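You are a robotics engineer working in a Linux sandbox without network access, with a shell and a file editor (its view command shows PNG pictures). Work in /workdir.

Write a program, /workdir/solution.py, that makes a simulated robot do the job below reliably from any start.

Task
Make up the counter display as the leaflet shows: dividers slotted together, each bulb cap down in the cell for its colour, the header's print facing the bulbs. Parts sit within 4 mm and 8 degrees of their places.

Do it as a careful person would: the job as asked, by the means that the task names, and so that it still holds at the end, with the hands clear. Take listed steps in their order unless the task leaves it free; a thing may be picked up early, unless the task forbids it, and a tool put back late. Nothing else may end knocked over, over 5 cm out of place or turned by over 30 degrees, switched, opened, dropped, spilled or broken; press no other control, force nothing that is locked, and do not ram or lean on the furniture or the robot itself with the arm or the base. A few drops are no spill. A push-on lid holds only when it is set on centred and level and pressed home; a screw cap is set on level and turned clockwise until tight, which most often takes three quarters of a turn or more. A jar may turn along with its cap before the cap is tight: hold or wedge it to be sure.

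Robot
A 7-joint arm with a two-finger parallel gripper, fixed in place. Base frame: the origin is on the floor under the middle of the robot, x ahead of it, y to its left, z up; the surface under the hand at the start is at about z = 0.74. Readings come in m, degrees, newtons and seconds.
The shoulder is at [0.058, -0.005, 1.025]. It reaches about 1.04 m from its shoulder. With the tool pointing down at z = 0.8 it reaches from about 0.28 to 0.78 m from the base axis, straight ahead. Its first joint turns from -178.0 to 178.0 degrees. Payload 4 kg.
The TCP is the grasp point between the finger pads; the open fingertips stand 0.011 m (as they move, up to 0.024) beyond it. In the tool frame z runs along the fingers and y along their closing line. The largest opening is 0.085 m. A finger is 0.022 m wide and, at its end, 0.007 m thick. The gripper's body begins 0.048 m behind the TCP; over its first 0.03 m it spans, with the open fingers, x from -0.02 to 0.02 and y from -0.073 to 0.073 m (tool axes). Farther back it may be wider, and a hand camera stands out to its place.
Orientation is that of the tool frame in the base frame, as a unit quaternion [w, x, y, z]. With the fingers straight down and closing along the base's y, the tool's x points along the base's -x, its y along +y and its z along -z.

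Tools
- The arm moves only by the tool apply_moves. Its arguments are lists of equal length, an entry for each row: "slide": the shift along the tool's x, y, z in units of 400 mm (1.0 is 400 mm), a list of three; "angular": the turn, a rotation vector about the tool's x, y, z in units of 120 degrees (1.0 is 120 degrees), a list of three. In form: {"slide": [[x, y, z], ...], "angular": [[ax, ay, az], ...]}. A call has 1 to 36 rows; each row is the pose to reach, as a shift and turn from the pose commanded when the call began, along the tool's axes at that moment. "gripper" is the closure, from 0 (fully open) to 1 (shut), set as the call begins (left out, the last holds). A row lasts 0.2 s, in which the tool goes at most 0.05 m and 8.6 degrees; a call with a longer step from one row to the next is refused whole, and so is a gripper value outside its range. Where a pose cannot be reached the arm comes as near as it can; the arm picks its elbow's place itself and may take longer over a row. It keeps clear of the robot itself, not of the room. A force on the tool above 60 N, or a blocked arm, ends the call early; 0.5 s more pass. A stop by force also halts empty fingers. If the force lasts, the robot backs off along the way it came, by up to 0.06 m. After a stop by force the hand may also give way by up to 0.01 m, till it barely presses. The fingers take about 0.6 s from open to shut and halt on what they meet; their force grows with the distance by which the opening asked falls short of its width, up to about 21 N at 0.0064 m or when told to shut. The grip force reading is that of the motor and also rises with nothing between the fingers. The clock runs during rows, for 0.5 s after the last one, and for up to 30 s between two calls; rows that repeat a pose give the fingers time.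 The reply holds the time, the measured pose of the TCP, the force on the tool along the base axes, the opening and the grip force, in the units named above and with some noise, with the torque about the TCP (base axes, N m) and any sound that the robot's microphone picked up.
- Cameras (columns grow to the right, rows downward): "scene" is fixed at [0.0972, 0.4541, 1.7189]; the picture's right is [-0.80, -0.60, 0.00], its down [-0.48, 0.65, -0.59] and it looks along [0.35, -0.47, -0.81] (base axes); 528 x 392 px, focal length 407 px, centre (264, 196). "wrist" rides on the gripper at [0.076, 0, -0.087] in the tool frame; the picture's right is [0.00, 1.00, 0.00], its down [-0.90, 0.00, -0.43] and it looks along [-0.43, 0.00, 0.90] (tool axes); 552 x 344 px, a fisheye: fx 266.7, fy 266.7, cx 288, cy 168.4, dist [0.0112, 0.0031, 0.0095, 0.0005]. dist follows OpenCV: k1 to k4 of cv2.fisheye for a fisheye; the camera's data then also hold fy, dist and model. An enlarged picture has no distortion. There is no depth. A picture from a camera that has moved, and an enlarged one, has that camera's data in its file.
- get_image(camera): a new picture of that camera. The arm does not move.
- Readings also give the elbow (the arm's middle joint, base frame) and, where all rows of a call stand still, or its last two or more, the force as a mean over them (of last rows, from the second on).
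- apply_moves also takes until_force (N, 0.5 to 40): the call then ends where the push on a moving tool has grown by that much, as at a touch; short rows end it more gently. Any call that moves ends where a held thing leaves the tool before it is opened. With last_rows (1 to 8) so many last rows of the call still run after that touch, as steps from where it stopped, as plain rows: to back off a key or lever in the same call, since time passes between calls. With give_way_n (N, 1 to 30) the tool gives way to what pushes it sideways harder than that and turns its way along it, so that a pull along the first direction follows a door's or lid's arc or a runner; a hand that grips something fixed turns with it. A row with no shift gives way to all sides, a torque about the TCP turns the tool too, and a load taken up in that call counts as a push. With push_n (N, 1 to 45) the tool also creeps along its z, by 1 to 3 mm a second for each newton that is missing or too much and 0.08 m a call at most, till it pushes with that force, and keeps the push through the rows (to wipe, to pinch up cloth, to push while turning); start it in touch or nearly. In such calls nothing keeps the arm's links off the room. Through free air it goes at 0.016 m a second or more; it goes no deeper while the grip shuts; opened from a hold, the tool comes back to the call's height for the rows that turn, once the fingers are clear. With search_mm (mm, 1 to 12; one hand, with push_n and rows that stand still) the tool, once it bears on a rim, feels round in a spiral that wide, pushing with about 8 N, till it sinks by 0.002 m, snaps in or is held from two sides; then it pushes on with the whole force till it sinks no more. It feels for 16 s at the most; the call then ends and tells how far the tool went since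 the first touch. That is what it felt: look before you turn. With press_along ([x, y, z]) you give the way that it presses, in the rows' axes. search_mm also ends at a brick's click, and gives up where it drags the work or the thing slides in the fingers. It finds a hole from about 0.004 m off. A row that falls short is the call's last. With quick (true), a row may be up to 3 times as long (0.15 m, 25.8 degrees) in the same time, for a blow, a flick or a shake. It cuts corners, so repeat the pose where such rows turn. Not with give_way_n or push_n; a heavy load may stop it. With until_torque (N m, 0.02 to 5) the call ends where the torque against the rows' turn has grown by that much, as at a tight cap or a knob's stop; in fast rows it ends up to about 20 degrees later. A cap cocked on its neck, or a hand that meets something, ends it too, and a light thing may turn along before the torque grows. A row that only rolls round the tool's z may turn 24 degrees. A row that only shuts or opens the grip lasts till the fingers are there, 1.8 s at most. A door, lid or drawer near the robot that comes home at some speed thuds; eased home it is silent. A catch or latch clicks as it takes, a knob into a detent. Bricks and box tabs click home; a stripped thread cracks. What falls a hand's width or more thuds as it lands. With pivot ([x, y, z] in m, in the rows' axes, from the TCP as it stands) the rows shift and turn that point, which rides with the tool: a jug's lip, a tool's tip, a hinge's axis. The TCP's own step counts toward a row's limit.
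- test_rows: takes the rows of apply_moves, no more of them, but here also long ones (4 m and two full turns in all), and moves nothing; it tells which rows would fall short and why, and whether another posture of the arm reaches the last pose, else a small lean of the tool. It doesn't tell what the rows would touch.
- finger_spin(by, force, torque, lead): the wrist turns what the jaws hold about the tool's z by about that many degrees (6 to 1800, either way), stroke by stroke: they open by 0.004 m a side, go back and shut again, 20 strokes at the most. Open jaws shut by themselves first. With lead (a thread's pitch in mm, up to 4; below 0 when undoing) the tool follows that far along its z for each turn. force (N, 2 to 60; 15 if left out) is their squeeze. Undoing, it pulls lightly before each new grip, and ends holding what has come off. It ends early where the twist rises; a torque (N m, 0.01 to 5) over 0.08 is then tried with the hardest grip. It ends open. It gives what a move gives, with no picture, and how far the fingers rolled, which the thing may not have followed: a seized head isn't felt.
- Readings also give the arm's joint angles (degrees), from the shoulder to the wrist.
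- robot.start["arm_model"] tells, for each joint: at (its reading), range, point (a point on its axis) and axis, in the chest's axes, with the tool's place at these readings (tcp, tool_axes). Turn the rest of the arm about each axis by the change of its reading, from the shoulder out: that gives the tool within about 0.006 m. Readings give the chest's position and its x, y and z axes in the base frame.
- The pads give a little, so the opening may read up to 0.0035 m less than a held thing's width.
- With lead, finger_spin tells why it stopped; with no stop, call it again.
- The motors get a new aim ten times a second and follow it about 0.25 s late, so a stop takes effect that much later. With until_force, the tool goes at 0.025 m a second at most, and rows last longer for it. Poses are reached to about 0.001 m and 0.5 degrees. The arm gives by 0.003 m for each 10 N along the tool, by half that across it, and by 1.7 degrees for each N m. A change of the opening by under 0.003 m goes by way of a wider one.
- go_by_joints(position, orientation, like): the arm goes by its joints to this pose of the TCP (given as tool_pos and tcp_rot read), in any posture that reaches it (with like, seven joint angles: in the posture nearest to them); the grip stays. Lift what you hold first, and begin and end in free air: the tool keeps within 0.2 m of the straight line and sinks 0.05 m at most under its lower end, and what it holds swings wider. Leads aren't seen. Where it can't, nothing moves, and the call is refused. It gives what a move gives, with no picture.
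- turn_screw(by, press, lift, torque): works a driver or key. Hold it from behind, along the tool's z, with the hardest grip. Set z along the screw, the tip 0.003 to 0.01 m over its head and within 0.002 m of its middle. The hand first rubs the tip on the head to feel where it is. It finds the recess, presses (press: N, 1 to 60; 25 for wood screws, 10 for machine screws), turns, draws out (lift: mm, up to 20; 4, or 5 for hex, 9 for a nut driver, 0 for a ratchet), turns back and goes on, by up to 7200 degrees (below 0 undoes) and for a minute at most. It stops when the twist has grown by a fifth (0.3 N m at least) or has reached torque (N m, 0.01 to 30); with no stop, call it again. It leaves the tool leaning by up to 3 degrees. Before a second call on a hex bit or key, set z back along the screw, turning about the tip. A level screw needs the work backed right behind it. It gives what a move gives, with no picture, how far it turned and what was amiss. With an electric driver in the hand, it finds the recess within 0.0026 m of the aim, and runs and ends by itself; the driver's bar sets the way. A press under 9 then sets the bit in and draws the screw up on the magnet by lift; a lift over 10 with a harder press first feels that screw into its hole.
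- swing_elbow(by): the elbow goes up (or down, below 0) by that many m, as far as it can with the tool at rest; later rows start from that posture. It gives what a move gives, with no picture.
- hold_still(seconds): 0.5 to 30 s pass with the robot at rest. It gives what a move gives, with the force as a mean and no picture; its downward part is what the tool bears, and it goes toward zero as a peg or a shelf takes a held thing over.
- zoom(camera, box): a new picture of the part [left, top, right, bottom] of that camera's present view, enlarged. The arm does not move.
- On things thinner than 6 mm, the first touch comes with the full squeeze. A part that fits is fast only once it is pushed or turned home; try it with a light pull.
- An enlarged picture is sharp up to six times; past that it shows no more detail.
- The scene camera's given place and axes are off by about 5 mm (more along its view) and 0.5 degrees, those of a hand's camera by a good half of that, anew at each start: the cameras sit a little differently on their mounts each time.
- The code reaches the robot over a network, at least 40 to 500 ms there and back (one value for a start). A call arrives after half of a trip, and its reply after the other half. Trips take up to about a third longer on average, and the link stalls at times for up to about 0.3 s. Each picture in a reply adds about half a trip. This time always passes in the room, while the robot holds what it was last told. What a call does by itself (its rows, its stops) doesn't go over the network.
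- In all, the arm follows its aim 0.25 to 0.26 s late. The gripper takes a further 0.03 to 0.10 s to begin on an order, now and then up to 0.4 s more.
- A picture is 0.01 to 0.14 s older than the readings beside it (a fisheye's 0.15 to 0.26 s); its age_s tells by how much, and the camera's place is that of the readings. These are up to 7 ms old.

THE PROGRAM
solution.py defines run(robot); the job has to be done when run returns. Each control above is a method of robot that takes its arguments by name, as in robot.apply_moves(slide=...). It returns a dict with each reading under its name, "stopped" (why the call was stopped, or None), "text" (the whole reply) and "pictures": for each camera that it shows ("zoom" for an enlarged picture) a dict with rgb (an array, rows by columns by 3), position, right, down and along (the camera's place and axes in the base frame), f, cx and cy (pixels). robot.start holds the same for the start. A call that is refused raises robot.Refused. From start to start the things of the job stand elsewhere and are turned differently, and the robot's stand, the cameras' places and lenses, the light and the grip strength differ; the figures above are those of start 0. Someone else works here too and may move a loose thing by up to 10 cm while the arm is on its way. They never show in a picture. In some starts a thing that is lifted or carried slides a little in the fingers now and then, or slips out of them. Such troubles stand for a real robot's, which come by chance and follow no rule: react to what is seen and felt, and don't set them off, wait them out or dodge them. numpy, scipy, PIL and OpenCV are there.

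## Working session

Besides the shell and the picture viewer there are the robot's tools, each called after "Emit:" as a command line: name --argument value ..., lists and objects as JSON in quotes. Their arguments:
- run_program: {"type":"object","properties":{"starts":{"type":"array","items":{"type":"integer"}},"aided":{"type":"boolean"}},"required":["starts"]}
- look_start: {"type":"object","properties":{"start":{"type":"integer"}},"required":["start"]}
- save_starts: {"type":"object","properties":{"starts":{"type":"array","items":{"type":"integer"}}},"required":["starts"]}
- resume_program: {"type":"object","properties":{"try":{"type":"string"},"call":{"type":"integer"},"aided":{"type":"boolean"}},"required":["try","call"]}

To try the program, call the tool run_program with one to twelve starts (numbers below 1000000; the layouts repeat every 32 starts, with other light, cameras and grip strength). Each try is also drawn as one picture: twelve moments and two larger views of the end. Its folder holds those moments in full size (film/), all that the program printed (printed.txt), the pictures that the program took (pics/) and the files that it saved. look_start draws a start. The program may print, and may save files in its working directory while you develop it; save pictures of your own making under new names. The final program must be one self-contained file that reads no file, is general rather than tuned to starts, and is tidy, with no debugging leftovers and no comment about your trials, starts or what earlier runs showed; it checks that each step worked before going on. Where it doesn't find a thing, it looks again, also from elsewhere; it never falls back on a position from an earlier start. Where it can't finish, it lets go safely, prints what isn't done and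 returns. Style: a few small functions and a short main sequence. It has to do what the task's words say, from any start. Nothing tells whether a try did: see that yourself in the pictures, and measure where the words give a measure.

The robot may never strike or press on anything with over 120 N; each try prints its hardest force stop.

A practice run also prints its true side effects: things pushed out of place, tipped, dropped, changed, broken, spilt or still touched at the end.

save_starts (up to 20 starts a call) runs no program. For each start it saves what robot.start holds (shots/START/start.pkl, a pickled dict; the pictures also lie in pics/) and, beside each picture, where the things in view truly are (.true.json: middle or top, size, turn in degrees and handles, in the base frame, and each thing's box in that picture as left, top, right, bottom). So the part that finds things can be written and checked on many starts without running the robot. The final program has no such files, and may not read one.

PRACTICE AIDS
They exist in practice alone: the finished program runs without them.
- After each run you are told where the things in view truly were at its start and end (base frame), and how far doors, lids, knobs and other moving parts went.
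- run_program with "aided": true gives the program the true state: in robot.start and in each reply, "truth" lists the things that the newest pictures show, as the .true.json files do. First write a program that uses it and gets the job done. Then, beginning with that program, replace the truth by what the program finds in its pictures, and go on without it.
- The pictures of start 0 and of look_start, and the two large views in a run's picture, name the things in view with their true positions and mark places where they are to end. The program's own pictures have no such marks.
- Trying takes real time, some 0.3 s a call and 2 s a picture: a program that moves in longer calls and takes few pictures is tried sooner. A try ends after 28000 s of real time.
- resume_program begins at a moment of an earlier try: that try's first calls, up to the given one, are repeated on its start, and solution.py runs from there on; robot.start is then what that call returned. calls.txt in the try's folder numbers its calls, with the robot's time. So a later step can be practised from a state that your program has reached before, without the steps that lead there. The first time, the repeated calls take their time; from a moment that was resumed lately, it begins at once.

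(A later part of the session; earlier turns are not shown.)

Emit:
run_program --starts '[1036,1037,1038,1039,1040,1041,1042,1043,1044,1045,1046,1047]'

```text
start 1036: the program ran to its end; ended at 678 s after 328 calls; force stops 0; side effects: none; picture: runs/069_start1036/film.png
truly, at the start (base frame, m): display tray middle [0.381, 0.393, 0.769], turned -29.0 degrees; long divider middle [0.198, 0.669, 0.761], turned -66.0 degrees; long divider middle [0.236, 0.686, 0.761], turned -66.0 degrees; short divider middle [0.082, 0.618, 0.761], turned -66.0 degrees; short divider middle [0.121, 0.635, 0.761], turned -66.0 degrees; short divider middle [0.159, 0.652, 0.761], turned -66.0 degrees; header card middle [0.273, 0.702, 0.823], turned -66.0 degrees; yellow party bulb middle [0.617, 0.468, 0.776], turned 119.0 degrees; blue party bulb middle [0.715, 0.005, 0.776], turned 146.0 degrees; green party bulb middle [0.732, 0.169, 0.78], turned -45.0 degrees; red party bulb middle [0.6, 0.301, 0.78], turned -45.0 degrees; blue party bulb middle [0.818, 0.257, 0.776], turned 42.0 degrees; green party bulb middle [0.616, 0.0, 0.776], turned 102.0 degrees; red party bulb middle [0.497, 0.562, 0.776], turned -3.0 degrees; yellow party bulb middle [0.6, 0.213, 0.78], turned -45.0 degrees; green party bulb middle [0.505, 0.104, 0.776], turned 7.0 degrees
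truly, at the end (base frame, m): display tray middle [0.38, 0.396, 0.769], turned -29.0 degrees; long divider middle [0.394, 0.42, 0.775], turned -28.0 degrees; long divider middle [0.364, 0.365, 0.775], turned -28.0 degrees; short divider middle [0.434, 0.363, 0.775], turned -119.0 degrees; short divider middle [0.379, 0.393, 0.775], turned -119.0 degrees; short divider middle [0.324, 0.422, 0.775], turned -119.0 degrees; header card middle [0.426, 0.481, 0.819], turned -29.0 degrees; yellow party bulb middle [0.436, 0.433, 0.78], turned 121.0 degrees; blue party bulb middle [0.321, 0.354, 0.78], turned -167.0 degrees; green party bulb middle [0.351, 0.408, 0.78], turned -13.0 degrees; red party bulb middle [0.406, 0.378, 0.78], turned -28.0 degrees; blue party bulb middle [0.49, 0.403, 0.78], turned 57.0 degrees; green party bulb middle [0.376, 0.324, 0.78], turned 149.0 degrees; red party bulb middle [0.381, 0.462, 0.78], turned -2.0 degrees; yellow party bulb middle [0.46, 0.348, 0.78], turned -29.0 degrees; green party bulb middle [0.326, 0.492, 0.78], turned 54.0 degrees

start 1037: the program ran to its end; ended at 703 s after 325 calls; force stops 0; side effects: none; picture: runs/069_start1037/film.png
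truly, at the start (base frame, m): display tray middle [0.441, 0.017, 0.769], turned -97.0 degrees; long divider middle [0.451, 0.335, 0.761], turned -114.0 degrees; long divider middle [0.489, 0.318, 0.761], turned -114.0 degrees; short divider middle [0.336, 0.386, 0.761], turned -114.0 degrees; short divider middle [0.374, 0.369, 0.761], turned -114.0 degrees; short divider middle [0.412, 0.352, 0.761], turned -114.0 degrees; header card middle [0.525, 0.302, 0.823], turned -114.0 degrees; yellow party bulb middle [0.505, -0.509, 0.776], turned -61.0 degrees; blue party bulb middle [0.537, -0.336, 0.78], turned -90.0 degrees; green party bulb middle [0.687, -0.385, 0.776], turned 56.0 degrees; red party bulb middle [0.627, -0.282, 0.776], turned 13.0 degrees; blue party bulb middle [0.31, -0.256, 0.776], turned -149.0 degrees; green party bulb middle [0.628, -0.475, 0.776], turned 148.0 degrees; red party bulb middle [0.611, -0.076, 0.776], turned 69.0 degrees; yellow party bulb middle [0.638, -0.153, 0.776], turned -36.0 degrees; green party bulb middle [0.321, -0.356, 0.776], turned 55.0 degrees
truly, at the end (base frame, m): display tray middle [0.441, 0.018, 0.769], turned -97.0 degrees; long divider middle [0.469, 0.014, 0.775], turned -97.0 degrees; long divider middle [0.407, 0.022, 0.775], turned -97.0 degrees; short divider middle [0.431, -0.043, 0.775], turned 173.0 degrees; short divider middle [0.438, 0.019, 0.775], turned 173.0 degrees; short divider middle [0.445, 0.08, 0.775], turned 173.0 degrees; header card middle [0.537, 0.007, 0.819], turned -97.0 degrees; yellow party bulb middle [0.388, 0.118, 0.78], turned 7.0 degrees; blue party bulb middle [0.449, 0.111, 0.78], turned -51.0 degrees; green party bulb middle [0.441, 0.049, 0.78], turned 110.0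 degrees; red party bulb middle [0.366, -0.067, 0.78], turned 21.0 degrees; blue party bulb middle [0.489, -0.081, 0.78], turned -111.0 degrees; green party bulb middle [0.373, -0.005, 0.78], turned -159.0 degrees; red party bulb middle [0.504, 0.042, 0.78], turned 92.0 degrees; yellow party bulb middle [0.427, -0.074, 0.78], turned -27.0 degrees; green party bulb middle [0.51, 0.104, 0.78], turned 123.0 degrees

start 1038: the program ran to its end; ended at 671 s after 327 calls; force stops 0; side effects: none; picture: runs/069_start1038/film.png
truly, at the start (base frame, m): display tray middle [0.382, 0.456, 0.769], turned 45.0 degrees; long divider middle [0.166, 0.707, 0.761], turned -24.0 degrees; long divider middle [0.183, 0.745, 0.761], turned -24.0 degrees; short divider middle [0.116, 0.591, 0.761], turned -24.0 degrees; short divider middle [0.133, 0.63, 0.761], turned -24.0 degrees; short divider middle [0.15, 0.668, 0.761], turned -24.0 degrees; header card middle [0.199, 0.781, 0.823], turned -24.0 degrees; yellow party bulb middle [0.598, 0.312, 0.776], turned 72.0 degrees; blue party bulb middle [0.732, 0.099, 0.776], turned 112.0 degrees; green party bulb middle [0.726, 0.32, 0.776], turned 100.0 degrees; red party bulb middle [0.665, -0.001, 0.776], turned -103.0 degrees; blue party bulb middle [0.573, 0.169, 0.78], turned -45.0 degrees; green party bulb middle [0.495, 0.058, 0.776], turned -51.0 degrees; red party bulb middle [0.158, 0.42, 0.776], turned -32.0 degrees; yellow party bulb middle [0.23, 0.295, 0.776], turned -20.0 degrees; green party bulb middle [0.406, 0.251, 0.776], turned -44.0 degrees
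truly, at the end (base frame, m): display tray middle [0.382, 0.455, 0.769], turned 45.0 degrees; long divider middle [0.363, 0.476, 0.775], turned 45.0 degrees; long divider middle [0.407, 0.432, 0.775], turned -135.0 degrees; short divider middle [0.429, 0.497, 0.775], turned -45.0 degrees; short divider middle [0.385, 0.454, 0.775], turned -44.0 degrees; short divider middle [0.341, 0.409, 0.775], turned -45.0 degrees; header card middle [0.314, 0.524, 0.819], turned 45.0 degrees; yellow party bulb middle [0.449, 0.519, 0.78], turned 103.0 degrees; blue party bulb middle [0.407, 0.388, 0.78], turned 158.0 degrees; green party bulb middle [0.363, 0.431, 0.78], turned 130.0 degrees; red party bulb middle [0.494, 0.476, 0.78], turned -28.0 degrees; blue party bulb middle [0.319, 0.388, 0.78], turned 0.0 degrees; green party bulb middle [0.45, 0.431, 0.78], turned -108.0 degrees; red party bulb middle [0.406, 0.475, 0.78], turned -32.0 degrees; yellow party bulb middle [0.363, 0.519, 0.78], turned -20.0 degrees; green party bulb middle [0.275, 0.431, 0.78], turned 17.0 degrees

start 1039: the program ran to its end; ended at 696 s after 351 calls; force stops 0; side effects: none; picture: runs/069_start1039/film.png
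truly, at the start (base frame, m): display tray middle [0.51, -0.04, 0.769], turned -89.0 degrees; long divider middle [0.485, 0.281, 0.761], turned -111.0 degrees; long divider middle [0.524, 0.266, 0.761], turned -111.0 degrees; short divider middle [0.367, 0.327, 0.761], turned -111.0 degrees; short divider middle [0.406, 0.312, 0.761], turned -111.0 degrees; short divider middle [0.446, 0.296, 0.761], turned -111.0 degrees; header card middle [0.561, 0.252, 0.823], turned -111.0 degrees; yellow party bulb middle [0.757, -0.314, 0.776], turned -57.0 degrees; blue party bulb middle [0.617, -0.232, 0.776], turned -172.0 degrees; green party bulb middle [0.586, -0.563, 0.776], turned -107.0 degrees; red party bulb middle [0.537, -0.262, 0.78], turned -90.0 degrees; blue party bulb middle [0.298, -0.386, 0.776], turned 29.0 degrees; green party bulb middle [0.306, -0.516, 0.776], turned -142.0 degrees; red party bulb middle [0.357, -0.023, 0.776], turned 162.0 degrees; yellow party bulb middle [0.325, -0.256, 0.776], turned 9.0 degrees; green party bulb middle [0.657, -0.419, 0.776], turned 35.0 degrees
truly, at the end (base frame, m): display tray middle [0.51, -0.039, 0.769], turned -86.0 degrees; long divider middle [0.537, -0.036, 0.775], turned -87.0 degrees; long divider middle [0.476, -0.041, 0.775], turned 93.0 degrees; short divider middle [0.51, -0.101, 0.775], turned -175.0 degrees; short divider middle [0.507, -0.039, 0.775], turned -175.0 degrees; short divider middle [0.503, 0.024, 0.775], turned -175.0 degrees; header card middle [0.606, -0.033, 0.819], turned -86.0 degrees; yellow party bulb middle [0.439, 0.05, 0.78], turned -24.0 degrees; blue party bulb middle [0.574, -0.128, 0.78], turned -154.0 degrees; green party bulb middle [0.562, 0.058, 0.78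], turned -27.0 degrees; red party bulb middle [0.508, -0.069, 0.78], turned -71.0 degrees; blue party bulb middle [0.5, 0.054, 0.78], turned 92.0 degrees; green party bulb middle [0.504, -0.008, 0.78], turned -79.0 degrees; red party bulb middle [0.566, -0.004, 0.78], turned 168.0 degrees; yellow party bulb middle [0.57, -0.066, 0.78], turned 44.0 degrees; green party bulb middle [0.447, -0.073, 0.78], turned -10.0 degrees

start 1040: the program ran to its end; ended at 745 s after 342 calls; force stops 0; side effects: none; picture: runs/069_start1040/film.png
truly, at the start (base frame, m): display tray middle [0.251, 0.424, 0.769], turned -124.0 degrees; long divider middle [0.073, 0.684, 0.761], turned -34.0 degrees; long divider middle [0.096, 0.718, 0.761], turned -34.0 degrees; short divider middle [0.003, 0.579, 0.761], turned -34.0 degrees; short divider middle [0.026, 0.614, 0.761], turned -34.0 degrees; short divider middle [0.05, 0.649, 0.761], turned -34.0 degrees; header card middle [0.118, 0.751, 0.823], turned -34.0 degrees; yellow party bulb middle [0.375, 0.597, 0.776], turned 148.0 degrees; blue party bulb middle [0.466, 0.076, 0.776], turned 56.0 degrees; green party bulb middle [0.756, 0.342, 0.776], turned 29.0 degrees; red party bulb middle [0.611, 0.449, 0.776], turned 127.0 degrees; blue party bulb middle [0.473, 0.484, 0.776], turned 26.0 degrees; green party bulb middle [0.647, 0.062, 0.776], turned -73.0 degrees; red party bulb middle [0.654, 0.363, 0.776], turned -101.0 degrees; yellow party bulb middle [0.494, 0.248, 0.78], turned -45.0 degrees; green party bulb middle [0.551, -0.003, 0.776], turned 31.0 degrees
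truly, at the end (base frame, m): display tray middle [0.251, 0.424, 0.769], turned -124.0 degrees; long divider middle [0.273, 0.408, 0.775], turned 56.0 degrees; long divider middle [0.223, 0.444, 0.775], turned -124.0 degrees; short divider middle [0.213, 0.375, 0.775], turned -35.0 degrees; short divider middle [0.248, 0.426, 0.775], turned -35.0 degrees; short divider middle [0.283, 0.477, 0.775], turned -35.0 degrees; header card middle [0.329, 0.368, 0.819], turned -124.0 degrees; yellow party bulb middle [0.282, 0.366, 0.78], turned 159.0 degrees; blue party bulb middle [0.214, 0.486, 0.78], turned 112.0 degrees; green party bulb middle [0.352, 0.468, 0.78], turned 84.0 degrees; red party bulb middle [0.23, 0.401, 0.78], turned 168.0 degrees; blue party bulb middle [0.247, 0.314, 0.78], turned 51.0 degrees; green party bulb middle [0.179, 0.436, 0.78], turned -2.0 degrees; red party bulb middle [0.144, 0.385, 0.78], turned -60.0 degrees; yellow party bulb middle [0.195, 0.35, 0.78], turned -4.0 degrees; green party bulb middle [0.265, 0.451, 0.78], turned 102.0 degrees

start 1041: the program ran to its end; ended at 574 s after 207 calls; force stops 0; side effects: none; picture: runs/069_start1041/film.png
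truly, at the start (base frame, m): display tray middle [0.478, -0.05, 0.769], turned -90.0 degrees; long divider middle [0.431, 0.294, 0.761], turned -76.0 degrees; long divider middle [0.471, 0.304, 0.761], turned -76.0 degrees; short divider middle [0.308, 0.263, 0.761], turned -76.0 degrees; short divider middle [0.349, 0.273, 0.761], turned -76.0 degrees; short divider middle [0.39, 0.283, 0.761], turned -76.0 degrees; header card middle [0.51, 0.314, 0.823], turned -76.0 degrees; yellow party bulb middle [0.581, -0.393, 0.776], turned -35.0 degrees; blue party bulb middle [0.734, -0.344, 0.776], turned 83.0 degrees; green party bulb middle [0.419, -0.53, 0.776], turned -112.0 degrees; red party bulb middle [0.318, -0.343, 0.776], turned 62.0 degrees; blue party bulb middle [0.312, -0.193, 0.776], turned 93.0 degrees; green party bulb middle [0.589, -0.525, 0.776], turned -12.0 degrees; red party bulb middle [0.62, -0.114, 0.776], turned 172.0 degrees; yellow party bulb middle [0.629, -0.291, 0.776], turned -125.0 degrees; green party bulb middle [0.413, -0.448, 0.78], turned -90.0 degrees
truly, at the end (base frame, m): display tray middle [0.478, -0.05, 0.769], turned -90.0 degrees; long divider middle [0.506, -0.05, 0.775], turned -90.0 degrees; long divider middle [0.444, -0.05, 0.775], turned -90.0 degrees; short divider middle [0.31, 0.264, 0.761], turned -76.0 degrees; short divider middle [0.35, 0.274, 0.761], turned -76.0 degrees; short divider middle [0.474, 0.012, 0.775], turned -180.0 degrees; header card middle [0.51, 0.313, 0.823], turned -76.0 degrees; yellow party bulb middle [0.581, -0.393, 0.776], turned -35.0 degrees; blue party bulb middle [0.734, -0.344, 0.776], turned 83.0 degrees; green party bulb middle [0.419, -0.53, 0.776], turned -112.0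 degrees; red party bulb middle [0.318, -0.343, 0.776], turned 62.0 degrees; blue party bulb middle [0.312, -0.193, 0.776], turned 93.0 degrees; green party bulb middle [0.589, -0.525, 0.776], turned -12.0 degrees; red party bulb middle [0.62, -0.114, 0.776], turned 172.0 degrees; yellow party bulb middle [0.629, -0.291, 0.776], turned -125.0 degrees; green party bulb middle [0.413, -0.448, 0.78], turned -90.0 degrees
Going after a short divider again: a thing slipped out of the fingers.
Not finished: a short divider could not be taken. Not in place: 12 x bulb, 1 x header, 3 x short divider

start 1042: the program ran to its end; ended at 648 s after 327 calls; force stops 0; side effects: none; picture: runs/069_start1042/film.png
truly, at the start (base frame, m): display tray middle [0.438, 0.421, 0.769], turned 46.0 degrees; long divider middle [0.217, 0.582, 0.761], turned -41.0 degrees; long divider middle [0.244, 0.613, 0.761], turned -41.0 degrees; short divider middle [0.135, 0.486, 0.761], turned -41.0 degrees; short divider middle [0.162, 0.518, 0.761], turned -41.0 degrees; short divider middle [0.189, 0.55, 0.761], turned -41.0 degrees; header card middle [0.27, 0.644, 0.823], turned -41.0 degrees; yellow party bulb middle [0.676, 0.062, 0.776], turned -101.0 degrees; blue party bulb middle [0.657, 0.378, 0.776], turned 124.0 degrees; green party bulb middle [0.587, 0.029, 0.776], turned -109.0 degrees; red party bulb middle [0.238, 0.297, 0.776], turned -70.0 degrees; blue party bulb middle [0.573, 0.169, 0.78], turned -45.0 degrees; green party bulb middle [0.489, 0.048, 0.776], turned -83.0 degrees; red party bulb middle [0.431, 0.115, 0.776], turned 98.0 degrees; yellow party bulb middle [0.306, 0.254, 0.776], turned 79.0 degrees; green party bulb middle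 [0.354, 0.198, 0.776], turned -139.0 degrees
truly, at the end (base frame, m): display tray middle [0.439, 0.421, 0.769], turned 47.0 degrees; long divider middle [0.419, 0.439, 0.775], turned -133.0 degrees; long divider middle [0.465, 0.397, 0.775], turned -133.0 degrees; short divider middle [0.484, 0.463, 0.775], turned -43.0 degrees; short divider middle [0.442, 0.418, 0.775], turned -43.0 degrees; short divider middle [0.399, 0.373, 0.775], turned -42.0 degrees; header card middle [0.368, 0.486, 0.819], turned 47.0 degrees; yellow party bulb middle [0.423, 0.308, 0.78], turned -69.0 degrees; blue party bulb middle [0.46, 0.529, 0.78], turned 141.0 degrees; green party bulb middle [0.508, 0.398, 0.78], turned -77.0 degrees; red party bulb middle [0.375, 0.438, 0.78], turned -84.0 degrees; blue party bulb middle [0.465, 0.354, 0.78], turned -43.0 degrees; green party bulb middle [0.42, 0.395, 0.78], turned -51.0 degrees; red party bulb middle [0.551, 0.443, 0.78], turned 115.0 degrees; yellow party bulb middle [0.417, 0.484, 0.78], turned 81.0 degrees; green party bulb middle [0.333, 0.393, 0.78], turned -107.0 degrees

start 1043: the program ran to its end; ended at 633 s after 330 calls; force stops 0; side effects: none; picture: runs/069_start1043/film.png
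truly, at the start (base frame, m): display tray middle [0.439, 0.102, 0.769], turned 179.0 degrees; long divider middle [0.425, 0.401, 0.761], turned -75.0 degrees; long divider middle [0.465, 0.412, 0.761], turned -75.0 degrees; short divider middle [0.303, 0.368, 0.761], turned -75.0 degrees; short divider middle [0.344, 0.379, 0.761], turned -75.0 degrees; short divider middle [0.384, 0.39, 0.761], turned -75.0 degrees; header card middle [0.504, 0.422, 0.823], turned -75.0 degrees; yellow party bulb middle [0.258, 0.025, 0.776], turned 117.0 degrees; blue party bulb middle [0.532, -0.156, 0.776], turned -105.0 degrees; green party bulb middle [0.593, -0.295, 0.776], turned 100.0 degrees; red party bulb middle [0.646, -0.176, 0.776], turned 56.0 degrees; blue party bulb middle [0.284, -0.077, 0.776], turned -19.0 degrees; green party bulb middle [0.494, -0.431, 0.776], turned -9.0 degrees; red party bulb middle [0.373, -0.065, 0.776], turned 71.0 degrees; yellow party bulb middle [0.502, -0.066, 0.776], turned 111.0 degrees; green party bulb middle [0.401, -0.483, 0.776], turned 0.0 degrees
truly, at the end (base frame, m): display tray middle [0.44, 0.101, 0.769], turned 179.0 degrees; long divider middle [0.439, 0.074, 0.775], turned 179.0 degrees; long divider middle [0.44, 0.136, 0.775], turned 179.0 degrees; short divider middle [0.377, 0.106, 0.775], turned -91.0 degrees; short divider middle [0.439, 0.105, 0.775], turned -91.0 degrees; short divider middle [0.501, 0.104, 0.775], turned -91.0 degrees; header card middle [0.436, 0.005, 0.819], turned 179.0 degrees; yellow party bulb middle [0.347, 0.106, 0.78], turned 102.0 degrees; blue party bulb middle [0.533, 0.103, 0.78], turned -75.0 degrees; green party bulb middle [0.531, 0.042, 0.78], turned 129.0 degrees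; red party bulb middle [0.408, 0.105, 0.78], turned 86.0 degrees; blue party bulb middle [0.346, 0.044, 0.78], turned 10.0 degrees; green party bulb middle [0.47, 0.104, 0.78], turned 50.0 degrees; red party bulb middle [0.47, 0.042, 0.78], turned 85.0 degrees; yellow party bulb middle [0.408, 0.044, 0.78], turned 125.0 degrees; green party bulb middle [0.41, 0.168, 0.78], turned 75.0 degrees

start 1044: the program ran to its end; ended at 677 s after 316 calls; force stops 0; side effects: none; picture: runs/069_start1044/film.png
truly, at the start (base frame, m): display tray middle [0.407, 0.144, 0.769], turned 175.0 degrees; long divider middle [0.477, 0.449, 0.761], turned -87.0 degrees; long divider middle [0.519, 0.451, 0.761], turned -87.0 degrees; short divider middle [0.351, 0.443, 0.761], turned -87.0 degrees; short divider middle [0.393, 0.445, 0.761], turned -87.0 degrees; short divider middle [0.435, 0.447, 0.761], turned -87.0 degrees; header card middle [0.558, 0.452, 0.823], turned -87.0 degrees; yellow party bulb middle [0.627, 0.022, 0.776], turned 85.0 degrees; blue party bulb middle [0.36, -0.409, 0.776], turned -107.0 degrees; green party bulb middle [0.44, -0.398, 0.776], turned -21.0 degrees; red party bulb middle [0.616, 0.141, 0.776], turned 158.0 degrees; blue party bulb middle [0.42, -0.009, 0.776], turned 78.0 degrees; green party bulb middle [0.689, -0.234, 0.776], turned 46.0 degrees; red party bulb middle [0.309, -0.059, 0.776], turned 58.0 degrees; yellow party bulb middle [0.475, -0.174, 0.78], turned -90.0 degrees; green party bulb middle [0.306, -0.3, 0.776], turned 43.0 degrees
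truly, at the end (base frame, m): display tray middle [0.407, 0.144, 0.769], turned 175.0 degrees; long divider middle [0.404, 0.117, 0.775], turned 175.0 degrees; long divider middle [0.409, 0.179, 0.775], turned 175.0 degrees; short divider middle [0.344, 0.153, 0.775], turned -95.0 degrees; short divider middle [0.407, 0.148, 0.775], turned -95.0 degrees; short divider middle [0.468, 0.143, 0.775], turned -95.0 degrees; header card middle [0.397, 0.048, 0.819], turned 175.0 degrees; yellow party bulb middle [0.314, 0.154, 0.78], turned 126.0 degrees; blue party bulb middle [0.444, 0.207, 0.78], turned -21.0 degrees; green party bulb middle [0.381, 0.212, 0.78], turned 65.0 degrees; red party bulb middle [0.434, 0.083, 0.78], turned -161.0 degrees; blue party bulb middle [0.31, 0.093, 0.78], turned 133.0 degrees; green party bulb middle [0.439, 0.145, 0.78], turned 101.0 degrees; red party bulb middle [0.377, 0.149, 0.78], turned 114.0 degrees; yellow party bulb middle [0.505, 0.202, 0.78], turned -35.0 degrees; green party bulb middle [0.495, 0.078, 0.78], turned 99.0 degrees

start 1045: the program ran to its end; ended at 638 s after 330 calls; force stops 0; side effects: none; picture: runs/069_start1045/film.png
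truly, at the start (base frame, m): display tray middle [0.413, 0.106, 0.769], turned 3.0 degrees; long divider middle [0.439, 0.435, 0.761], turned -89.0 degrees; long divider middle [0.481, 0.436, 0.761], turned -89.0 degrees; short divider middle [0.313, 0.433, 0.761], turned -89.0 degrees; short divider middle [0.355, 0.434, 0.761], turned -89.0 degrees; short divider middle [0.397, 0.434, 0.761], turned -89.0 degrees; header card middle [0.52, 0.437, 0.823], turned -89.0 degrees; yellow party bulb middle [0.655, -0.015, 0.776], turned -122.0 degrees; blue party bulb middle [0.63, -0.1, 0.776], turned -169.0 degrees; green party bulb middle [0.313, -0.263, 0.776], turned 20.0 degrees; red party bulb middle [0.512, -0.408, 0.776], turned -86.0 degrees; blue party bulb middle [0.315, -0.361, 0.776], turned -83.0 degrees; green party bulb middle [0.715, -0.254, 0.776], turned 108.0 degrees; red party bulb middle [0.622, 0.108, 0.776], turned -143.0 degrees; yellow party bulb middle [0.625, -0.315, 0.776], turned 34.0 degrees; green party bulb middle [0.555, -0.052, 0.776], turned 95.0 degrees
truly, at the end (base frame, m): display tray middle [0.415, 0.113, 0.769], turned 4.0 degrees; long divider middle [0.414, 0.14, 0.775], turned -176.0 degrees; long divider middle [0.418, 0.078, 0.775], turned -176.0 degrees; short divider middle [0.478, 0.112, 0.775], turned -87.0 degrees; short divider middle [0.416, 0.108, 0.775], turned -87.0 degrees; short divider middle [0.355, 0.105, 0.775], turned -87.0 degrees; header card middle [0.41, 0.209, 0.819], turned 4.0 degrees; yellow party bulb middle [0.443, 0.173, 0.78], turned -72.0 degrees; blue party bulb middle [0.505, 0.177, 0.78], turned -123.0 degrees; green party bulb middle [0.385, 0.108, 0.78], turned 99.0 degrees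; red party bulb middle [0.512, 0.054, 0.78], turned -37.0 degrees; blue party bulb middle [0.389, 0.045, 0.78], turned -5.0 degrees; green party bulb middle [0.45, 0.049, 0.78], turned 141.0 degrees; red party bulb middle [0.381, 0.169, 0.78], turned -156.0 degrees; yellow party bulb middle [0.327, 0.042, 0.78], turned 83.0 degrees; green party bulb middle [0.319, 0.165, 0.78], turned 112.0 degrees

start 1046: the program ran to its end; ended at 666 s after 327 calls; force stops 0; side effects: none; picture: runs/069_start1046/film.png
truly, at the start (base frame, m): display tray middle [0.43, -0.037, 0.769], turned 7.0 degrees; long divider middle [0.612, 0.304, 0.761], turned -79.0 degrees; long divider middle [0.654, 0.312, 0.761], turned -79.0 degrees; short divider middle [0.489, 0.28, 0.761], turned -79.0 degrees; short divider middle [0.53, 0.288, 0.761], turned -79.0 degrees; short divider middle [0.571, 0.296, 0.761], turned -79.0 degrees; header card middle [0.693, 0.32, 0.823], turned -79.0 degrees; yellow party bulb middle [0.314, -0.452, 0.776], turned 70.0 degrees; blue party bulb middle [0.64, 0.075, 0.776], turned 147.0 degrees; green party bulb middle [0.549, -0.516, 0.776], turned 118.0 degrees; red party bulb middle [0.658, -0.255, 0.776], turned -159.0 degrees; blue party bulb middle [0.669, -0.099, 0.776], turned -108.0 degrees; green party bulb middle [0.475, -0.398, 0.78], turned -90.0 degrees; red party bulb middle [0.589, -0.388, 0.776], turned -9.0 degrees; yellow party bulb middle [0.314, -0.291, 0.776], turned 113.0 degrees; green party bulb middle [0.413, -0.398, 0.78], turned -90.0 degrees
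truly, at the end (base frame, m): display tray middle [0.431, -0.038, 0.769], turned 7.0 degrees; long divider middle [0.428, -0.01, 0.775], turned -173.0 degrees; long divider middle [0.435, -0.072, 0.775], turned -173.0 degrees; short divider middle [0.493, -0.033, 0.775], turned -83.0 degrees; short divider middle [0.431, -0.041, 0.775], turned -83.0 degrees; short divider middle [0.37, -0.048, 0.775], turned -83.0 degrees; header card middle [0.418, 0.058, 0.819], turned 7.0 degrees; yellow party bulb middle [0.523, -0.03, 0.78], turned 122.0 degrees; blue party bulb middle [0.339, -0.052, 0.78], turned 124.0 degrees; green party bulb middle [0.47, -0.099, 0.78], turned 140.0 degrees; red party bulb middle [0.394, 0.017, 0.78], turned -138.0 degrees; blue party bulb middle [0.408, -0.107, 0.78], turned -131.0 degrees; green party bulb middle [0.401, -0.046, 0.78], turned -69.0 degrees; red party bulb middle [0.531, -0.093, 0.78], turned 13.0 degrees; yellow party bulb middle [0.455, 0.024, 0.78], turned 165.0 degrees; green party bulb middle [0.332, 0.01, 0.78], turned -69.0 degrees

start 1047: the program ran to its end; ended at 694 s after 342 calls; force stops 0; side effects: none; picture: runs/069_start1047/film.png
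truly, at the start (base frame, m): display tray middle [0.419, 0.126, 0.769], turned 90.0 degrees; long divider middle [0.562, 0.423, 0.761], turned -98.0 degrees; long divider middle [0.604, 0.418, 0.761], turned -98.0 degrees; short divider middle [0.437, 0.44, 0.761], turned -98.0 degrees; short divider middle [0.479, 0.434, 0.761], turned -98.0 degrees; short divider middle [0.52, 0.429, 0.761], turned -98.0 degrees; header card middle [0.643, 0.412, 0.823], turned -98.0 degrees; yellow party bulb middle [0.621, -0.147, 0.776], turned 7.0 degrees; blue party bulb middle [0.306, -0.217, 0.776], turned -64.0 degrees; green party bulb middle [0.665, -0.064, 0.776], turned -108.0 degrees; red party bulb middle [0.574, 0.035, 0.776], turned -57.0 degrees; blue party bulb middle [0.44, -0.055, 0.776], turned 128.0 degrees; green party bulb middle [0.413, -0.4, 0.776], turned 166.0 degrees; red party bulb middle [0.547, -0.375, 0.776], turned 3.0 degrees; yellow party bulb middle [0.619, -0.222, 0.776], turned 66.0 degrees; green party bulb middle [0.413, -0.298, 0.78], turned -90.0 degrees
truly, at the end (base frame, m): display tray middle [0.414, 0.125, 0.769], turned 91.0 degrees; long divider middle [0.387, 0.125, 0.775], turned -89.0 degrees; long divider middle [0.449, 0.124, 0.775], turned -89.0 degrees; short divider middle [0.417, 0.187, 0.775], turned 179.0 degrees; short divider middle [0.418, 0.125, 0.775], turned 180.0 degrees; short divider middle [0.419, 0.063, 0.775], turned 180.0 degrees; header card middle [0.318, 0.123, 0.819], turned 91.0 degrees; yellow party bulb middle [0.418, 0.218, 0.78], turned 52.0 degrees; blue party bulb middle [0.481, 0.094, 0.78], turned -19.0 degrees; green party bulb middle [0.357, 0.031, 0.78], turned -107.0 degrees;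 red party bulb middle [0.356, 0.094, 0.78], turned -56.0 degrees; blue party bulb middle [0.355, 0.217, 0.78], turned 158.0 degrees; green party bulb middle [0.479, 0.157, 0.78], turned -134.0 degrees; red party bulb middle [0.479, 0.218, 0.78], turned 63.0 degrees; yellow party bulb middle [0.481, 0.032, 0.78], turned 97.0 degrees; green party bulb middle [0.419, 0.094, 0.78], turned -44.0 degrees
```

```bash
cd /workdir; ls runs/069_start1041 | head; sed -n 48,72p runs/069_start1041/calls.txt | cut -c1-260
```

```text
calls.txt
film
film.png
pics
printed.txt
solution.py
48 101.4 s apply_moves
49 101.5 s get_image
50 105.3 s apply_moves
51 105.4 s get_image
52 108.2 s apply_moves
53 109.2 s apply_moves
54 111.3 s apply_moves
55 116.4 s apply_moves
56 117.5 s apply_moves
57 119.1 s apply_moves
58 121.0 s apply_moves
59 121.2 s get_image
60 126.9 s apply_moves
61 127.1 s get_image
62 132.1 s apply_moves
63 132.3 s get_image
64 137.4 s apply_moves
65 137.6 s get_image
66 142.2 s apply_moves
67 142.4 s get_image
68 146.8 s apply_moves
69 146.9 s get_image
70 154.1 s apply_moves
71 156.5 s apply_moves
72 156.7 s get_image
```

```bash
cd /workdir; python dev/endsheet.py 069; cat src/z_main.py; cat src/h_bulbs.py
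```

```text
# ---------------------------------------------------------------- the job

def make_up_display(bench):
    survey(bench)
    read_leaflet(bench)
    find_rack(bench)
    top = FLOOR + CARD_SIZE["long divider"][2]
    for slot, y in ((0.042, CELL / 2), (0.084, -CELL / 2)):
        set_card(bench, slot, shift(0, y, top))
    for slot, x in ((0.0, -CELL), (-0.042, 0), (-0.084, CELL)):
        set_card(bench, slot, shift(x, 0, top) @ turn(UP, 90))
    for row in np.reshape(bench.plan, (3, 4)):
        for colour in row:
            set_bulb(bench, colour)
        check_bulbs(bench)
    set_card(bench, LAST_SLOT, shift(0, HEADER_SLOT, SEAT + CARD_SIZE["header"][2]))


def withdraw(bench):
    """Sets down what the hand still holds and raises the hand clear of everything."""
    arm = bench.arm
    with contextlib.suppress(Unfinished, Slipped, arm.robot.Refused):
        if len(arm.load):
            put_aside(bench)
    with contextlib.suppress(Unfinished, arm.robot.Refused):
        look_at(bench, arm.pose[:3, 3] * [1, 1, 0] + TABLE * UP, 0.4)


def run(robot):
    bench = Bench(Arm(robot))
    try:
        make_up_display(bench)
    except Exception as trouble:
        left = [RACK_SLOTS[slot] for slot in bench.slots] + ["bulb"] * (len(CELLS) - bench.filled)
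        print(f"Not finished: {trouble}. Not in place:", ", ".join(f"{left.count(k)} x {k}" for k in sorted(set(left))))
        withdraw(bench)


# ---------------------------------------------------------------- bulbs

BULB_GAP, DEEP, SHALLOW = 0.064, 0.008, -0.003  # the opening, and how far the fingertips go past the globe's middle
ANY_YAW = range(0, 360, 15)
ACROSS, ASKEW = ([yaw for yaw in ANY_YAW if abs(wrap(2 * yaw)) <= 2 * limit] for limit in (15, 45))
BULB_OUTLINE = np.r_[ring(GLOBE, 8), ring(CAP_RADIUS, 4) - STEM * UP]


def plan_bulb_grip(bench, view, bulb, cell, yaws, depth=DEEP):
    """Chooses how to hold a bulb: (tool in the bulb's frame, its seat), or None. The hand is pitched to reach
    far, and to take a lying bulb so that it can be turned upright."""
    at_bulb, at_tray = bench.obstacles(cell), bench.obstacles(cell, walls=False)
    wide, narrow, now = hand_outline(BULB_GAP), hand_outline(2 * GLOBE + 0.005), bench.arm.joints[6] + 180
    cluttered = 1 - view.table()

    def poses(yaw, pitch, corner):
        grip = turn(UP, yaw) @ turn(Y, pitch) @ DOWN @ shift(z=depth - tips(2 * GLOBE))
        return grip, in_cell(cell) @ turn(UP, corner - yaw)

    def costs(yaw, pitch, corner):
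        yield pitch ** 2 / 60
        grip, seat = poses(yaw, pitch, corner)
        pick, down = bulb @ grip, bench.tray @ seat @ grip
        yield 110 * (1 + pick[2, 2])
        yield max(strain(pick), strain(pick @ shift(z=-0.06)), strain(shift(z=0.03) @ pick))
        yield max(strain(down), strain(shift(z=HOVER - SEAT) @ down))
        yield (abs(twist(pick) - now) + abs(twist(pick) - twist(down))) / 30
        hand = placed(pick, wide)
        yield crowding(hand, at_bulb)
        yield crowding(placed(shift(z=0.005) @ down, narrow), at_tray)
        low = hand[hand[:, 2] < FLOOR + 0.003]
        yield 2 * sample(cluttered, view.pixels(low)[None]).sum() if len(low) else 0

    best = cheapest(itertools.product(yaws, range(-56, 57, 4), (45, 135, 225, 315)), costs)
    return best and poses(*best)


def measure_bulb(view, colour, bulb):
    """Finds how far a held bulb has slid up or down. The reach is short, lest a bulb behind it pass for its rim."""
    miss, sight = globe_miss(view, colour, bulb[:3, 3], reach=1 / 6), unit(bulb[:3, 3] - view.origin)
    return None if miss is None else shift(z=miss[2] / (1.1 - sight[2] ** 2)) @ bulb


def reach_for_bulb(arm, colour, bulb, grip, doubt):
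    """Puts the open fingers round a bulb that must be within doubt of its pose. Returns its refined pose, or None."""
    arm.travel(bulb @ grip @ shift(z=-0.06), BULB_GAP)
    miss = globe_miss(arm.look(), colour, bulb[:3, 3])
    DEV.bulb(bulb, miss) #DEV
    if miss is None or norm(miss) > doubt:
        return None
    bulb = shift(*0.6 * miss[:2]) @ bulb
    if arm.feel(bulb @ grip):
        return bulb
    let_go(arm, BULB_GAP)
    return None


def lift_bulb(arm, colour, bulb, grip, doubt):
    """Grips and lifts a bulb. Returns its pose in the tool frame, or None."""
    bulb = reach_for_bulb(arm, colour, bulb, grip, doubt)
    if bulb is None:
        return None
    if 0.038 < arm.grip(0) < 0.05:
        held = inv(arm.measured) @ bulb
        arm.load = placed(held, BULB_OUTLINE)
        if arm.line(shift(z=0.03) @ arm.pose, 0.012):
            return held
    let_go(arm, BULB_GAP)
    return None


def seat_bulb(bench, colour, seat, held):
    """Puts the bulb in the hand into its cell. True if it stays there once it is let go."""
    arm = bench.arm
    if not put(bench, seat, held, BULB_OUTLINE, FLOOR - SEAT, lambda view, bulb: measure_bulb(view, colour, bulb)):
        put_aside(bench)
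        return False
    trace('   off centre', ((arm.measured @ held - bench.tray @ seat)[:3, 3] * 1000).round(1)) #DEV
    arm.trim(bench.tray @ seat @ inv(held), held[:3, 3])
    let_go(arm, 2 * GLOBE + 0.005)
    miss = globe_miss(arm.look(), colour, (bench.tray @ seat)[:3, 3])
    trace('   seated miss', None if miss is None else (miss * 1000).round(1)) #DEV
    return miss is not None and norm(miss) < 0.009


def bring_bulb(bench, colour, centre, cell, second_try):
    """One try at bringing the bulb last seen at the centre to the cell. A bulb that cannot be turned upright
    from where it rests is first laid somewhere better. False if the hand has not lifted it."""
    view = look_at(bench, centre, 0.22)
    bench.forget(centre)
    bench.note_bulbs(view)
    near = [other for other in bench.bulbs(colour) if norm((other - centre)[:2]) < 0.04]
    if not near:
        return False
    bulb, tilt = fit_bulb(view, colour, near[0])
    bench.forget(bulb[:3, 3])
    awkward = tilt == LEANING or (tilt == LYING and second_try)
    direct = not awkward and plan_bulb_grip(bench, view, bulb, cell, ACROSS if tilt else ANY_YAW)
    if not direct:
        bulb = shift(*bulb[:3, 3]) @ turn(UP, bearing(bulb[:3, 0]))
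    plan = direct or plan_bulb_grip(bench, view, bulb, cell, *((ASKEW, SHALLOW) if tilt == LYING else (ACROSS, DEEP)))
    held = plan and lift_bulb(bench.arm, colour, bulb, plan[0], 0.003 if direct else 0.008)
    if held is None:
        bench.loose.append((colour, bulb[:3, 3]))
        return False
    if not direct:
        put_aside(bench)
    elif seat_bulb(bench, colour, plan[1], held):
        bench.filled += 1
    return True


def set_bulb(bench, colour):
    """Fills the next cell with a bulb of the colour."""
    arm, index, misses = bench.arm, bench.filled, 0
    for _ in range(10):
        known = find_bulbs(bench, colour)
        try:
            handled = bring_bulb(bench, colour, known[misses // 2 % len(known)], CELLS[index], misses % 2)
        except Slipped as trouble:
            print(f"Going after a {colour} bulb again: {trouble}.")
            trace('NOTE bulb slipped') #DEV
            handled = True
            let_go(arm, BULB_GAP)
        if bench.filled > index:
            return
        misses = 0 if handled else misses + 1
        if handled:
            bench.note_bulbs(look_at(bench, arm.pose[:3, 3] * [1, 1, 0] + (TABLE + GLOBE) * UP, 0.3))
    raise Unfinished(f"a {colour} bulb could not be put into its cell")


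def straighten(bench, view, colour, cell, lean):
    """Stands up a bulb that leans in its hole: the closing fingers push it one way, the hand draws it the other."""
    arm, upright = bench.arm, bench.tray @ in_cell(cell)
    plan = plan_bulb_grip(bench, view, shift(*lean) @ upright, cell, ANY_YAW, 0.003)
    if plan and reach_for_bulb(arm, colour, shift(*lean) @ upright, plan[0], 0.004) is not None:
        down = upright @ plan[0]
        arm.line(arm.pose @ shift(y=(inv(arm.measured) @ down)[1, 3]), 0.003)
        arm.grip(0)
        arm.trim(down, np.zeros(3))
        arm.press()
        let_go(arm, 2 * GLOBE + 0.005)


def check_bulbs(bench):
    """Looks at the filled cells from above until every bulb stands upright in its own."""
    for limit in np.linspace(0.003, 0.0045, 7):
        view = find_tray(bench)
        leans = [globe_lean(view, colour, (bench.tray @ in_cell(cell))[:3, 3])
                 for colour, cell in zip(bench.plan, CELLS[:bench.filled])]
        trace('   leans', [None if lean is None else round(float(norm(lean)) * 1000, 1) for lean in leans]) #DEV
        if all(lean is not None and norm(lean) < limit for lean in leans):
            return
        worst = np.argmax([0 if lean is None else norm(lean) for lean in leans])
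        if leans[worst] is not None and norm(leans[worst]) >= limit:
            trace('NOTE straighten', worst, (leans[worst] * 1000).round(1)) #DEV
            straighten(bench, view, bench.plan[worst], CELLS[worst], leans[worst])
    raise Unfinished("a bulb does not stand upright in its cell")
```

```bash
cd /workdir; ls runs/069_start1041/pics | sed -n 20,60p | tr '\n' ' '; python - <<'E'
import glob,cv2,numpy as np
f=sorted(glob.glob('/workdir/runs/069_start1041/pics/*wrist.png'))
print(len(f))
sel=f[12:21]
ims=[cv2.putText(cv2.imread(x),x.split('/')[-1],(4,14),0,.5,(0,255,255),1) for x in sel]
cv2.imwrite('/workdir/v/c.png',np.vstack([np.hstack(ims[i:i+3]) for i in (0,3,6)]))
E
sed -n 30,60p runs/069_start1041/calls.txt | tr '\n' ';'
```

```text
020_wrist.png 022_wrist.json 022_wrist.png 029_wrist.json 029_wrist.png 038_wrist.json 038_wrist.png 040_wrist.json 040_wrist.png 043_wrist.json 043_wrist.png 049_wrist.json 049_wrist.png 059_wrist.json 059_wrist.png 062_wrist.json 062_wrist.png 064_wrist.json 064_wrist.png 074_wrist.json 074_wrist.png 077_wrist.json 077_wrist.png 079_wrist.json 079_wrist.png 082_wrist.json 082_wrist.png 084_wrist.json 084_wrist.png 087_wrist.json 087_wrist.png 091_wrist.json 091_wrist.png 095_wrist.json 095_wrist.png 099_wrist.json 099_wrist.png 103_wrist.json 103_wrist.png 106_wrist.json 106_wrist.png 76
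30 64.2 s get_image;31 68.0 s apply_moves;32 68.2 s get_image;33 74.1 s apply_moves;34 74.2 s get_image;35 76.8 s apply_moves;36 77.9 s apply_moves;37 79.9 s apply_moves;38 84.0 s apply_moves;39 84.2 s get_image;40 86.8 s apply_moves;41 87.9 s apply_moves;42 89.0 s apply_moves;43 91.8 s apply_moves;44 92.8 s apply_moves;45 94.5 s apply_moves;46 97.4 s apply_moves;47 97.6 s get_image;48 101.4 s apply_moves;49 101.5 s get_image;50 105.3 s apply_moves;51 105.4 s get_image;52 108.2 s apply_moves;53 109.2 s apply_moves;54 111.3 s apply_moves;55 116.4 s apply_moves;56 117.5 s apply_moves;57 119.1 s apply_moves;58 121.0 s apply_moves;59 121.2 s get_image;60 126.9 s apply_moves;
```

View /workdir/v/c.png

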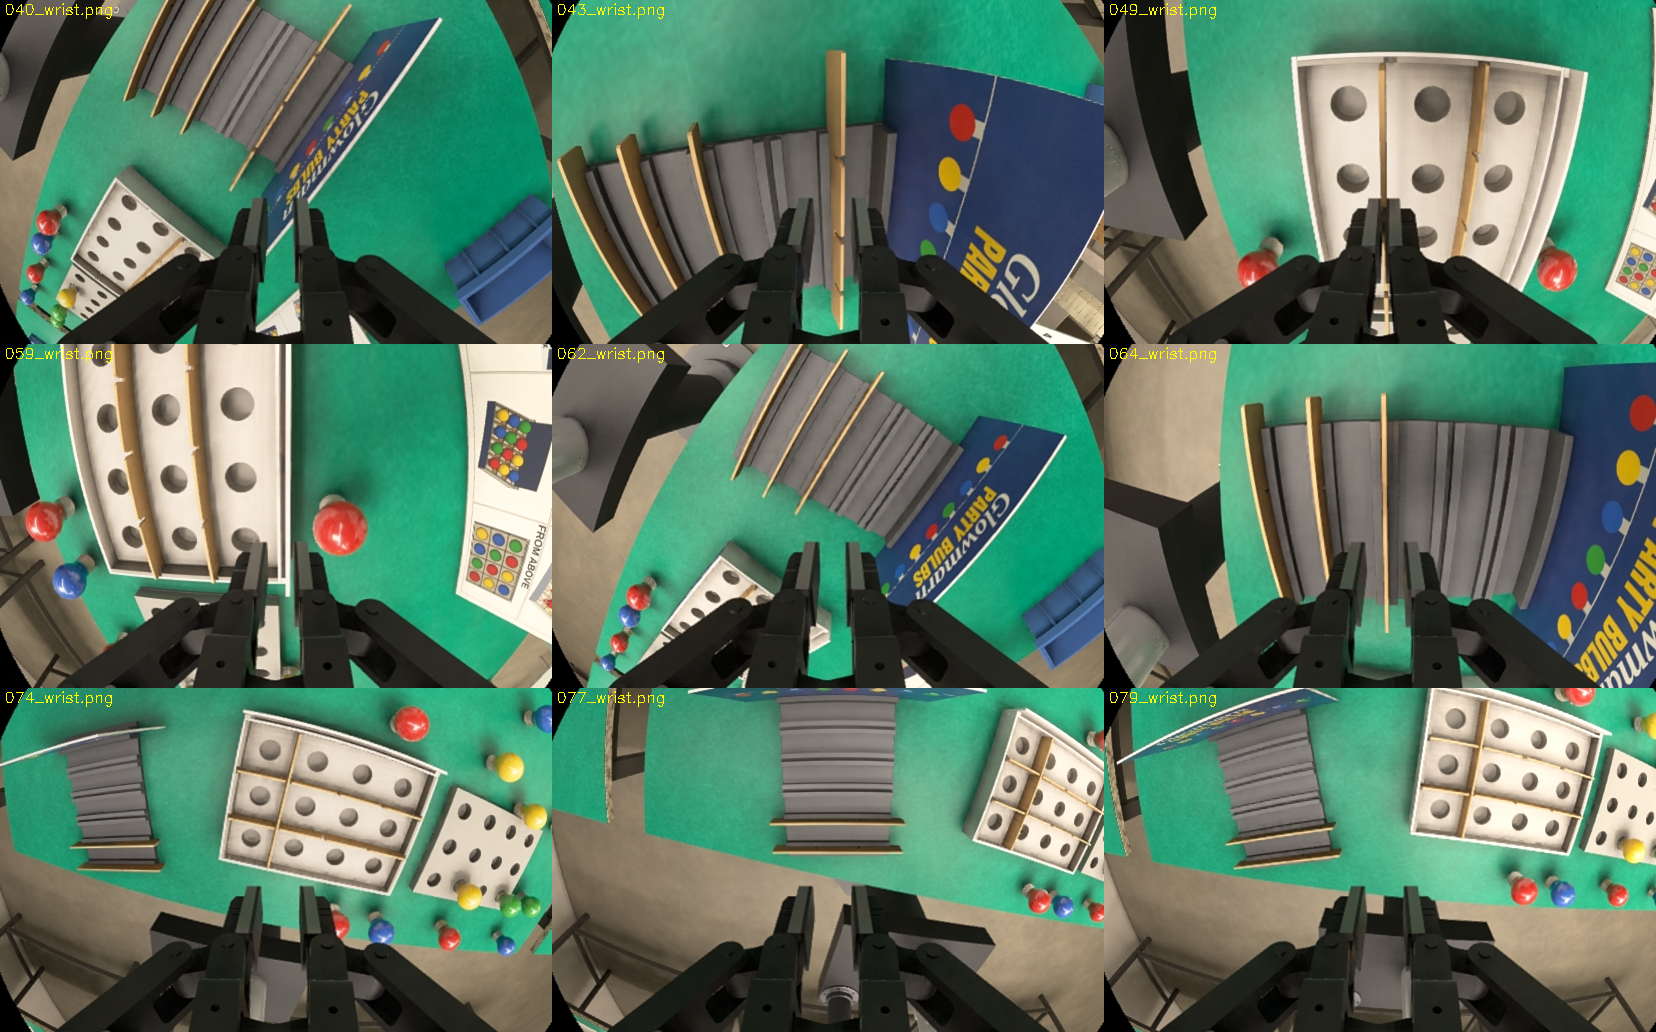

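```bash
cd /workdir; grep -n -A32 "^def fit_card" src/d_find.py; grep -n -A26 "^def fit_ends" src/d_find.py; grep -n -A16 "^def search_strip" src/d_find.py;  grep -n -A24 "^def fit_strip" src/d_find.py
```

```text
94:def fit_card(view, kind, card, spread=(0.01, 3)):
95-    """Refines a card's place across its length, and its yaw, by its top edge; None if the edge is not there."""
96-    length, thickness, _ = CARD_SIZE[kind]
97-    sides = strokes(box(-length / 2, length / 2, -thickness / 2, thickness / 2), 40).reshape(4, 40, 2, 3)
98-    across = placed(inv(card), view.origin)[1]
99-    outline = np.concatenate([sides[i] for i, sign in ((0, -1), (2, 1)) if kind == "header" or sign * across < 0.012])
100-    x, found = fit([view.card_tone(kind)], lambda x: [view.pixels(placed(card @ standing(0, *x), outline))],
101-                   np.array(spread), (12, 5, 2))
102-    shown = view.shows(view.pixels(placed(card @ standing(0, *x), outline[:, 0])), 2, FINGER_ROW - 5)
103-    trace('   card fit', x, found.sum(), shown.sum()) #DEV
104-    return card @ standing(0, *x) if found.sum() > max(8, 0.42 * shown.sum()) else None
105-
106-
107-def fit_ends(view, kind, card):
108-    """Refines a card's place along its length by where its edge stops; None if neither end stands out."""
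109-    length, _, height = CARD_SIZE[kind]
110-    image, offsets, found = view.card_tone(kind), np.arange(-0.045, 0.045, 0.00025), []
111-    for sign in (1, -1):
112-        beyond = sign * placed(inv(card), view.origin)[0] > length / 2
113-        line = np.outer(length / 2 + offsets, sign * X) - (height - CHAMFER if beyond else CHAMFER) * UP
114-        pixels = view.pixels(placed(card, line))
115-        shown = view.shows(pixels, 2, FINGER_ROW - 2)
116-        if shown.sum() < 60 or (beyond and kind == "header"):
117-            continue
118-        tones, places = sample(image, pixels[None, shown])[0], offsets[shown]
119-        inside, outside = np.median(tones[:30]), 0.0
120-        for _ in range(2):
121-            excess = np.minimum(tones, inside) - (inside + outside) / 2
122-            end = places[np.cumsum(np.minimum(excess, 2 * excess)).argmax()]
123-            outside = np.interp(end + 0.003, places, tones)
124-        trace('   end', sign, beyond, round(end * 1000, 1), inside, outside) #DEV
125-        if inside > 0.1 and outside < 0.4 * inside and places[20] < end < places[-1] - 0.003:
126-            found.append(sign * (end + END_BLUR))
107:def fit_ends(view, kind, card):
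108-    """Refines a card's place along its length by where its edge stops; None if neither end stands out."""
109-    length, _, height = CARD_SIZE[kind]
110-    image, offsets, found = view.card_tone(kind), np.arange(-0.045, 0.045, 0.00025), []
111-    for sign in (1, -1):
112-        beyond = sign * placed(inv(card), view.origin)[0] > length / 2
113-        line = np.outer(length / 2 + offsets, sign * X) - (height - CHAMFER if beyond else CHAMFER) * UP
114-        pixels = view.pixels(placed(card, line))
115-        shown = view.shows(pixels, 2, FINGER_ROW - 2)
116-        if shown.sum() < 60 or (beyond and kind == "header"):
117-            continue
118-        tones, places = sample(image, pixels[None, shown])[0], offsets[shown]
119-        inside, outside = np.median(tones[:30]), 0.0
120-        for _ in range(2):
121-            excess = np.minimum(tones, inside) - (inside + outside) / 2
122-            end = places[np.cumsum(np.minimum(excess, 2 * excess)).argmax()]
123-            outside = np.interp(end + 0.003, places, tones)
124-        trace('   end', sign, beyond, round(end * 1000, 1), inside, outside) #DEV
125-        if inside > 0.1 and outside < 0.4 * inside and places[20] < end < places[-1] - 0.003:
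126-            found.append(sign * (end + END_BLUR))
127-    return card @ shift(np.mean(found)) if found and np.ptp(found) < 0.005 else None
128-
129-
130-def fit_strip(view, kind, strip):
131-    """Refines a lying divider's pose and turns it so that y points to its top edge. One that leans on something
132-    looks narrower. None unless both long edges and the notches were found."""
133-    length, _, height = CARD_SIZE[kind]
49:def search_strip(view, kind, centre, half, yaws):
50-    """Finds a divider that lies on its face, on the table or higher up. Returns (contrast, pose of its middle)."""
51-    x, _, y = np.divide(CARD_SIZE[kind], 2)
52-    shapes = box(-x - 0.02, x + 0.02, -y - 0.005, y + 0.005), [box(-x, x, -y, y)], []
53-    found = [(score, shift(z=z) @ pose) for z in TABLE + np.array([0.002, 0.018, 0.034, 0.05])
54-             for score, pose in search(view, [(view.tan_face(), z, *shapes)], centre, half, yaws, 0.002)]
55-    return max(found, key=lambda entry: entry[0], default=(0, None))
56-
57-
58-def clear_strokes(view, tray, filled):
59-    """The strokes of the tray's outline to go by: not the holes of filled cells, nor the rim of a pale wall
60-    that is seen from outside, nor the back rim from right above, where a held header would hide it."""
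61-    x, y, _ = placed(inv(tray), view.origin)
62-    walls = [True, x < TRAY_SIDE, y < HEADER_SLOT - 0.012, x > -TRAY_SIDE]
63-    return np.r_[np.repeat(walls, 24), np.repeat(np.arange(len(CELLS)) >= filled, 12)]
64-
65-
130:def fit_strip(view, kind, strip):
131-    """Refines a lying divider's pose and turns it so that y points to its top edge. One that leans on something
132-    looks narrower. None unless both long edges and the notches were found."""
133-    length, _, height = CARD_SIZE[kind]
134-    image, outline = view.card_tone(kind), strokes(box(-length / 2, length / 2, -height / 2, height / 2), 24)
135-
136-    def model(x):
137-        return [view.pixels(placed(strip @ shift(*x[:3]) @ turn((0, *x[3:5])), outline * (1, 1 + x[5], 1)))]
138-
139-    x, found = fit([image], model, np.array([0.01, 0.01, 0.02, 3, 3, 0.04]), (12, 5, 2))
140-    strip = strip @ shift(*x[:3]) @ turn((0, *x[3:5]))
141-    near_notch = grid(np.arange(-0.007, 0.0071, 0.0005), np.arange(0.003, 0.0101, 0.001))
142-    dips = [sum(np.ptp(sample(image, view.pixels(placed(strip, near_notch * (1, side, 1) + notch * X))).mean(0))
143-                for notch in NOTCHES[kind]) for side in (1, -1)]
144-    trace('   strip fit', x, found.reshape(4, -1).mean(1), dips) #DEV
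145-    edges = found.reshape(4, -1)[::2].mean(1)
146-    if not (edges.min() > 0.65 and -0.5 < x[5] < 0.2 and max(dips) > max(0.12, 4 * min(dips))):
147-        return None
148-    return strip if (dips[0] > dips[1]) == (kind == "long divider") else strip @ turn(UP, 180)
149-
150-
151-def read_plan(view):
152-    """The colours of the leaflet's plan, row by row from the back, and the leaflet's pose; None if not seen."""
153-    colours, spots = [], []
154-    for colour, hue in HUES.items():
```

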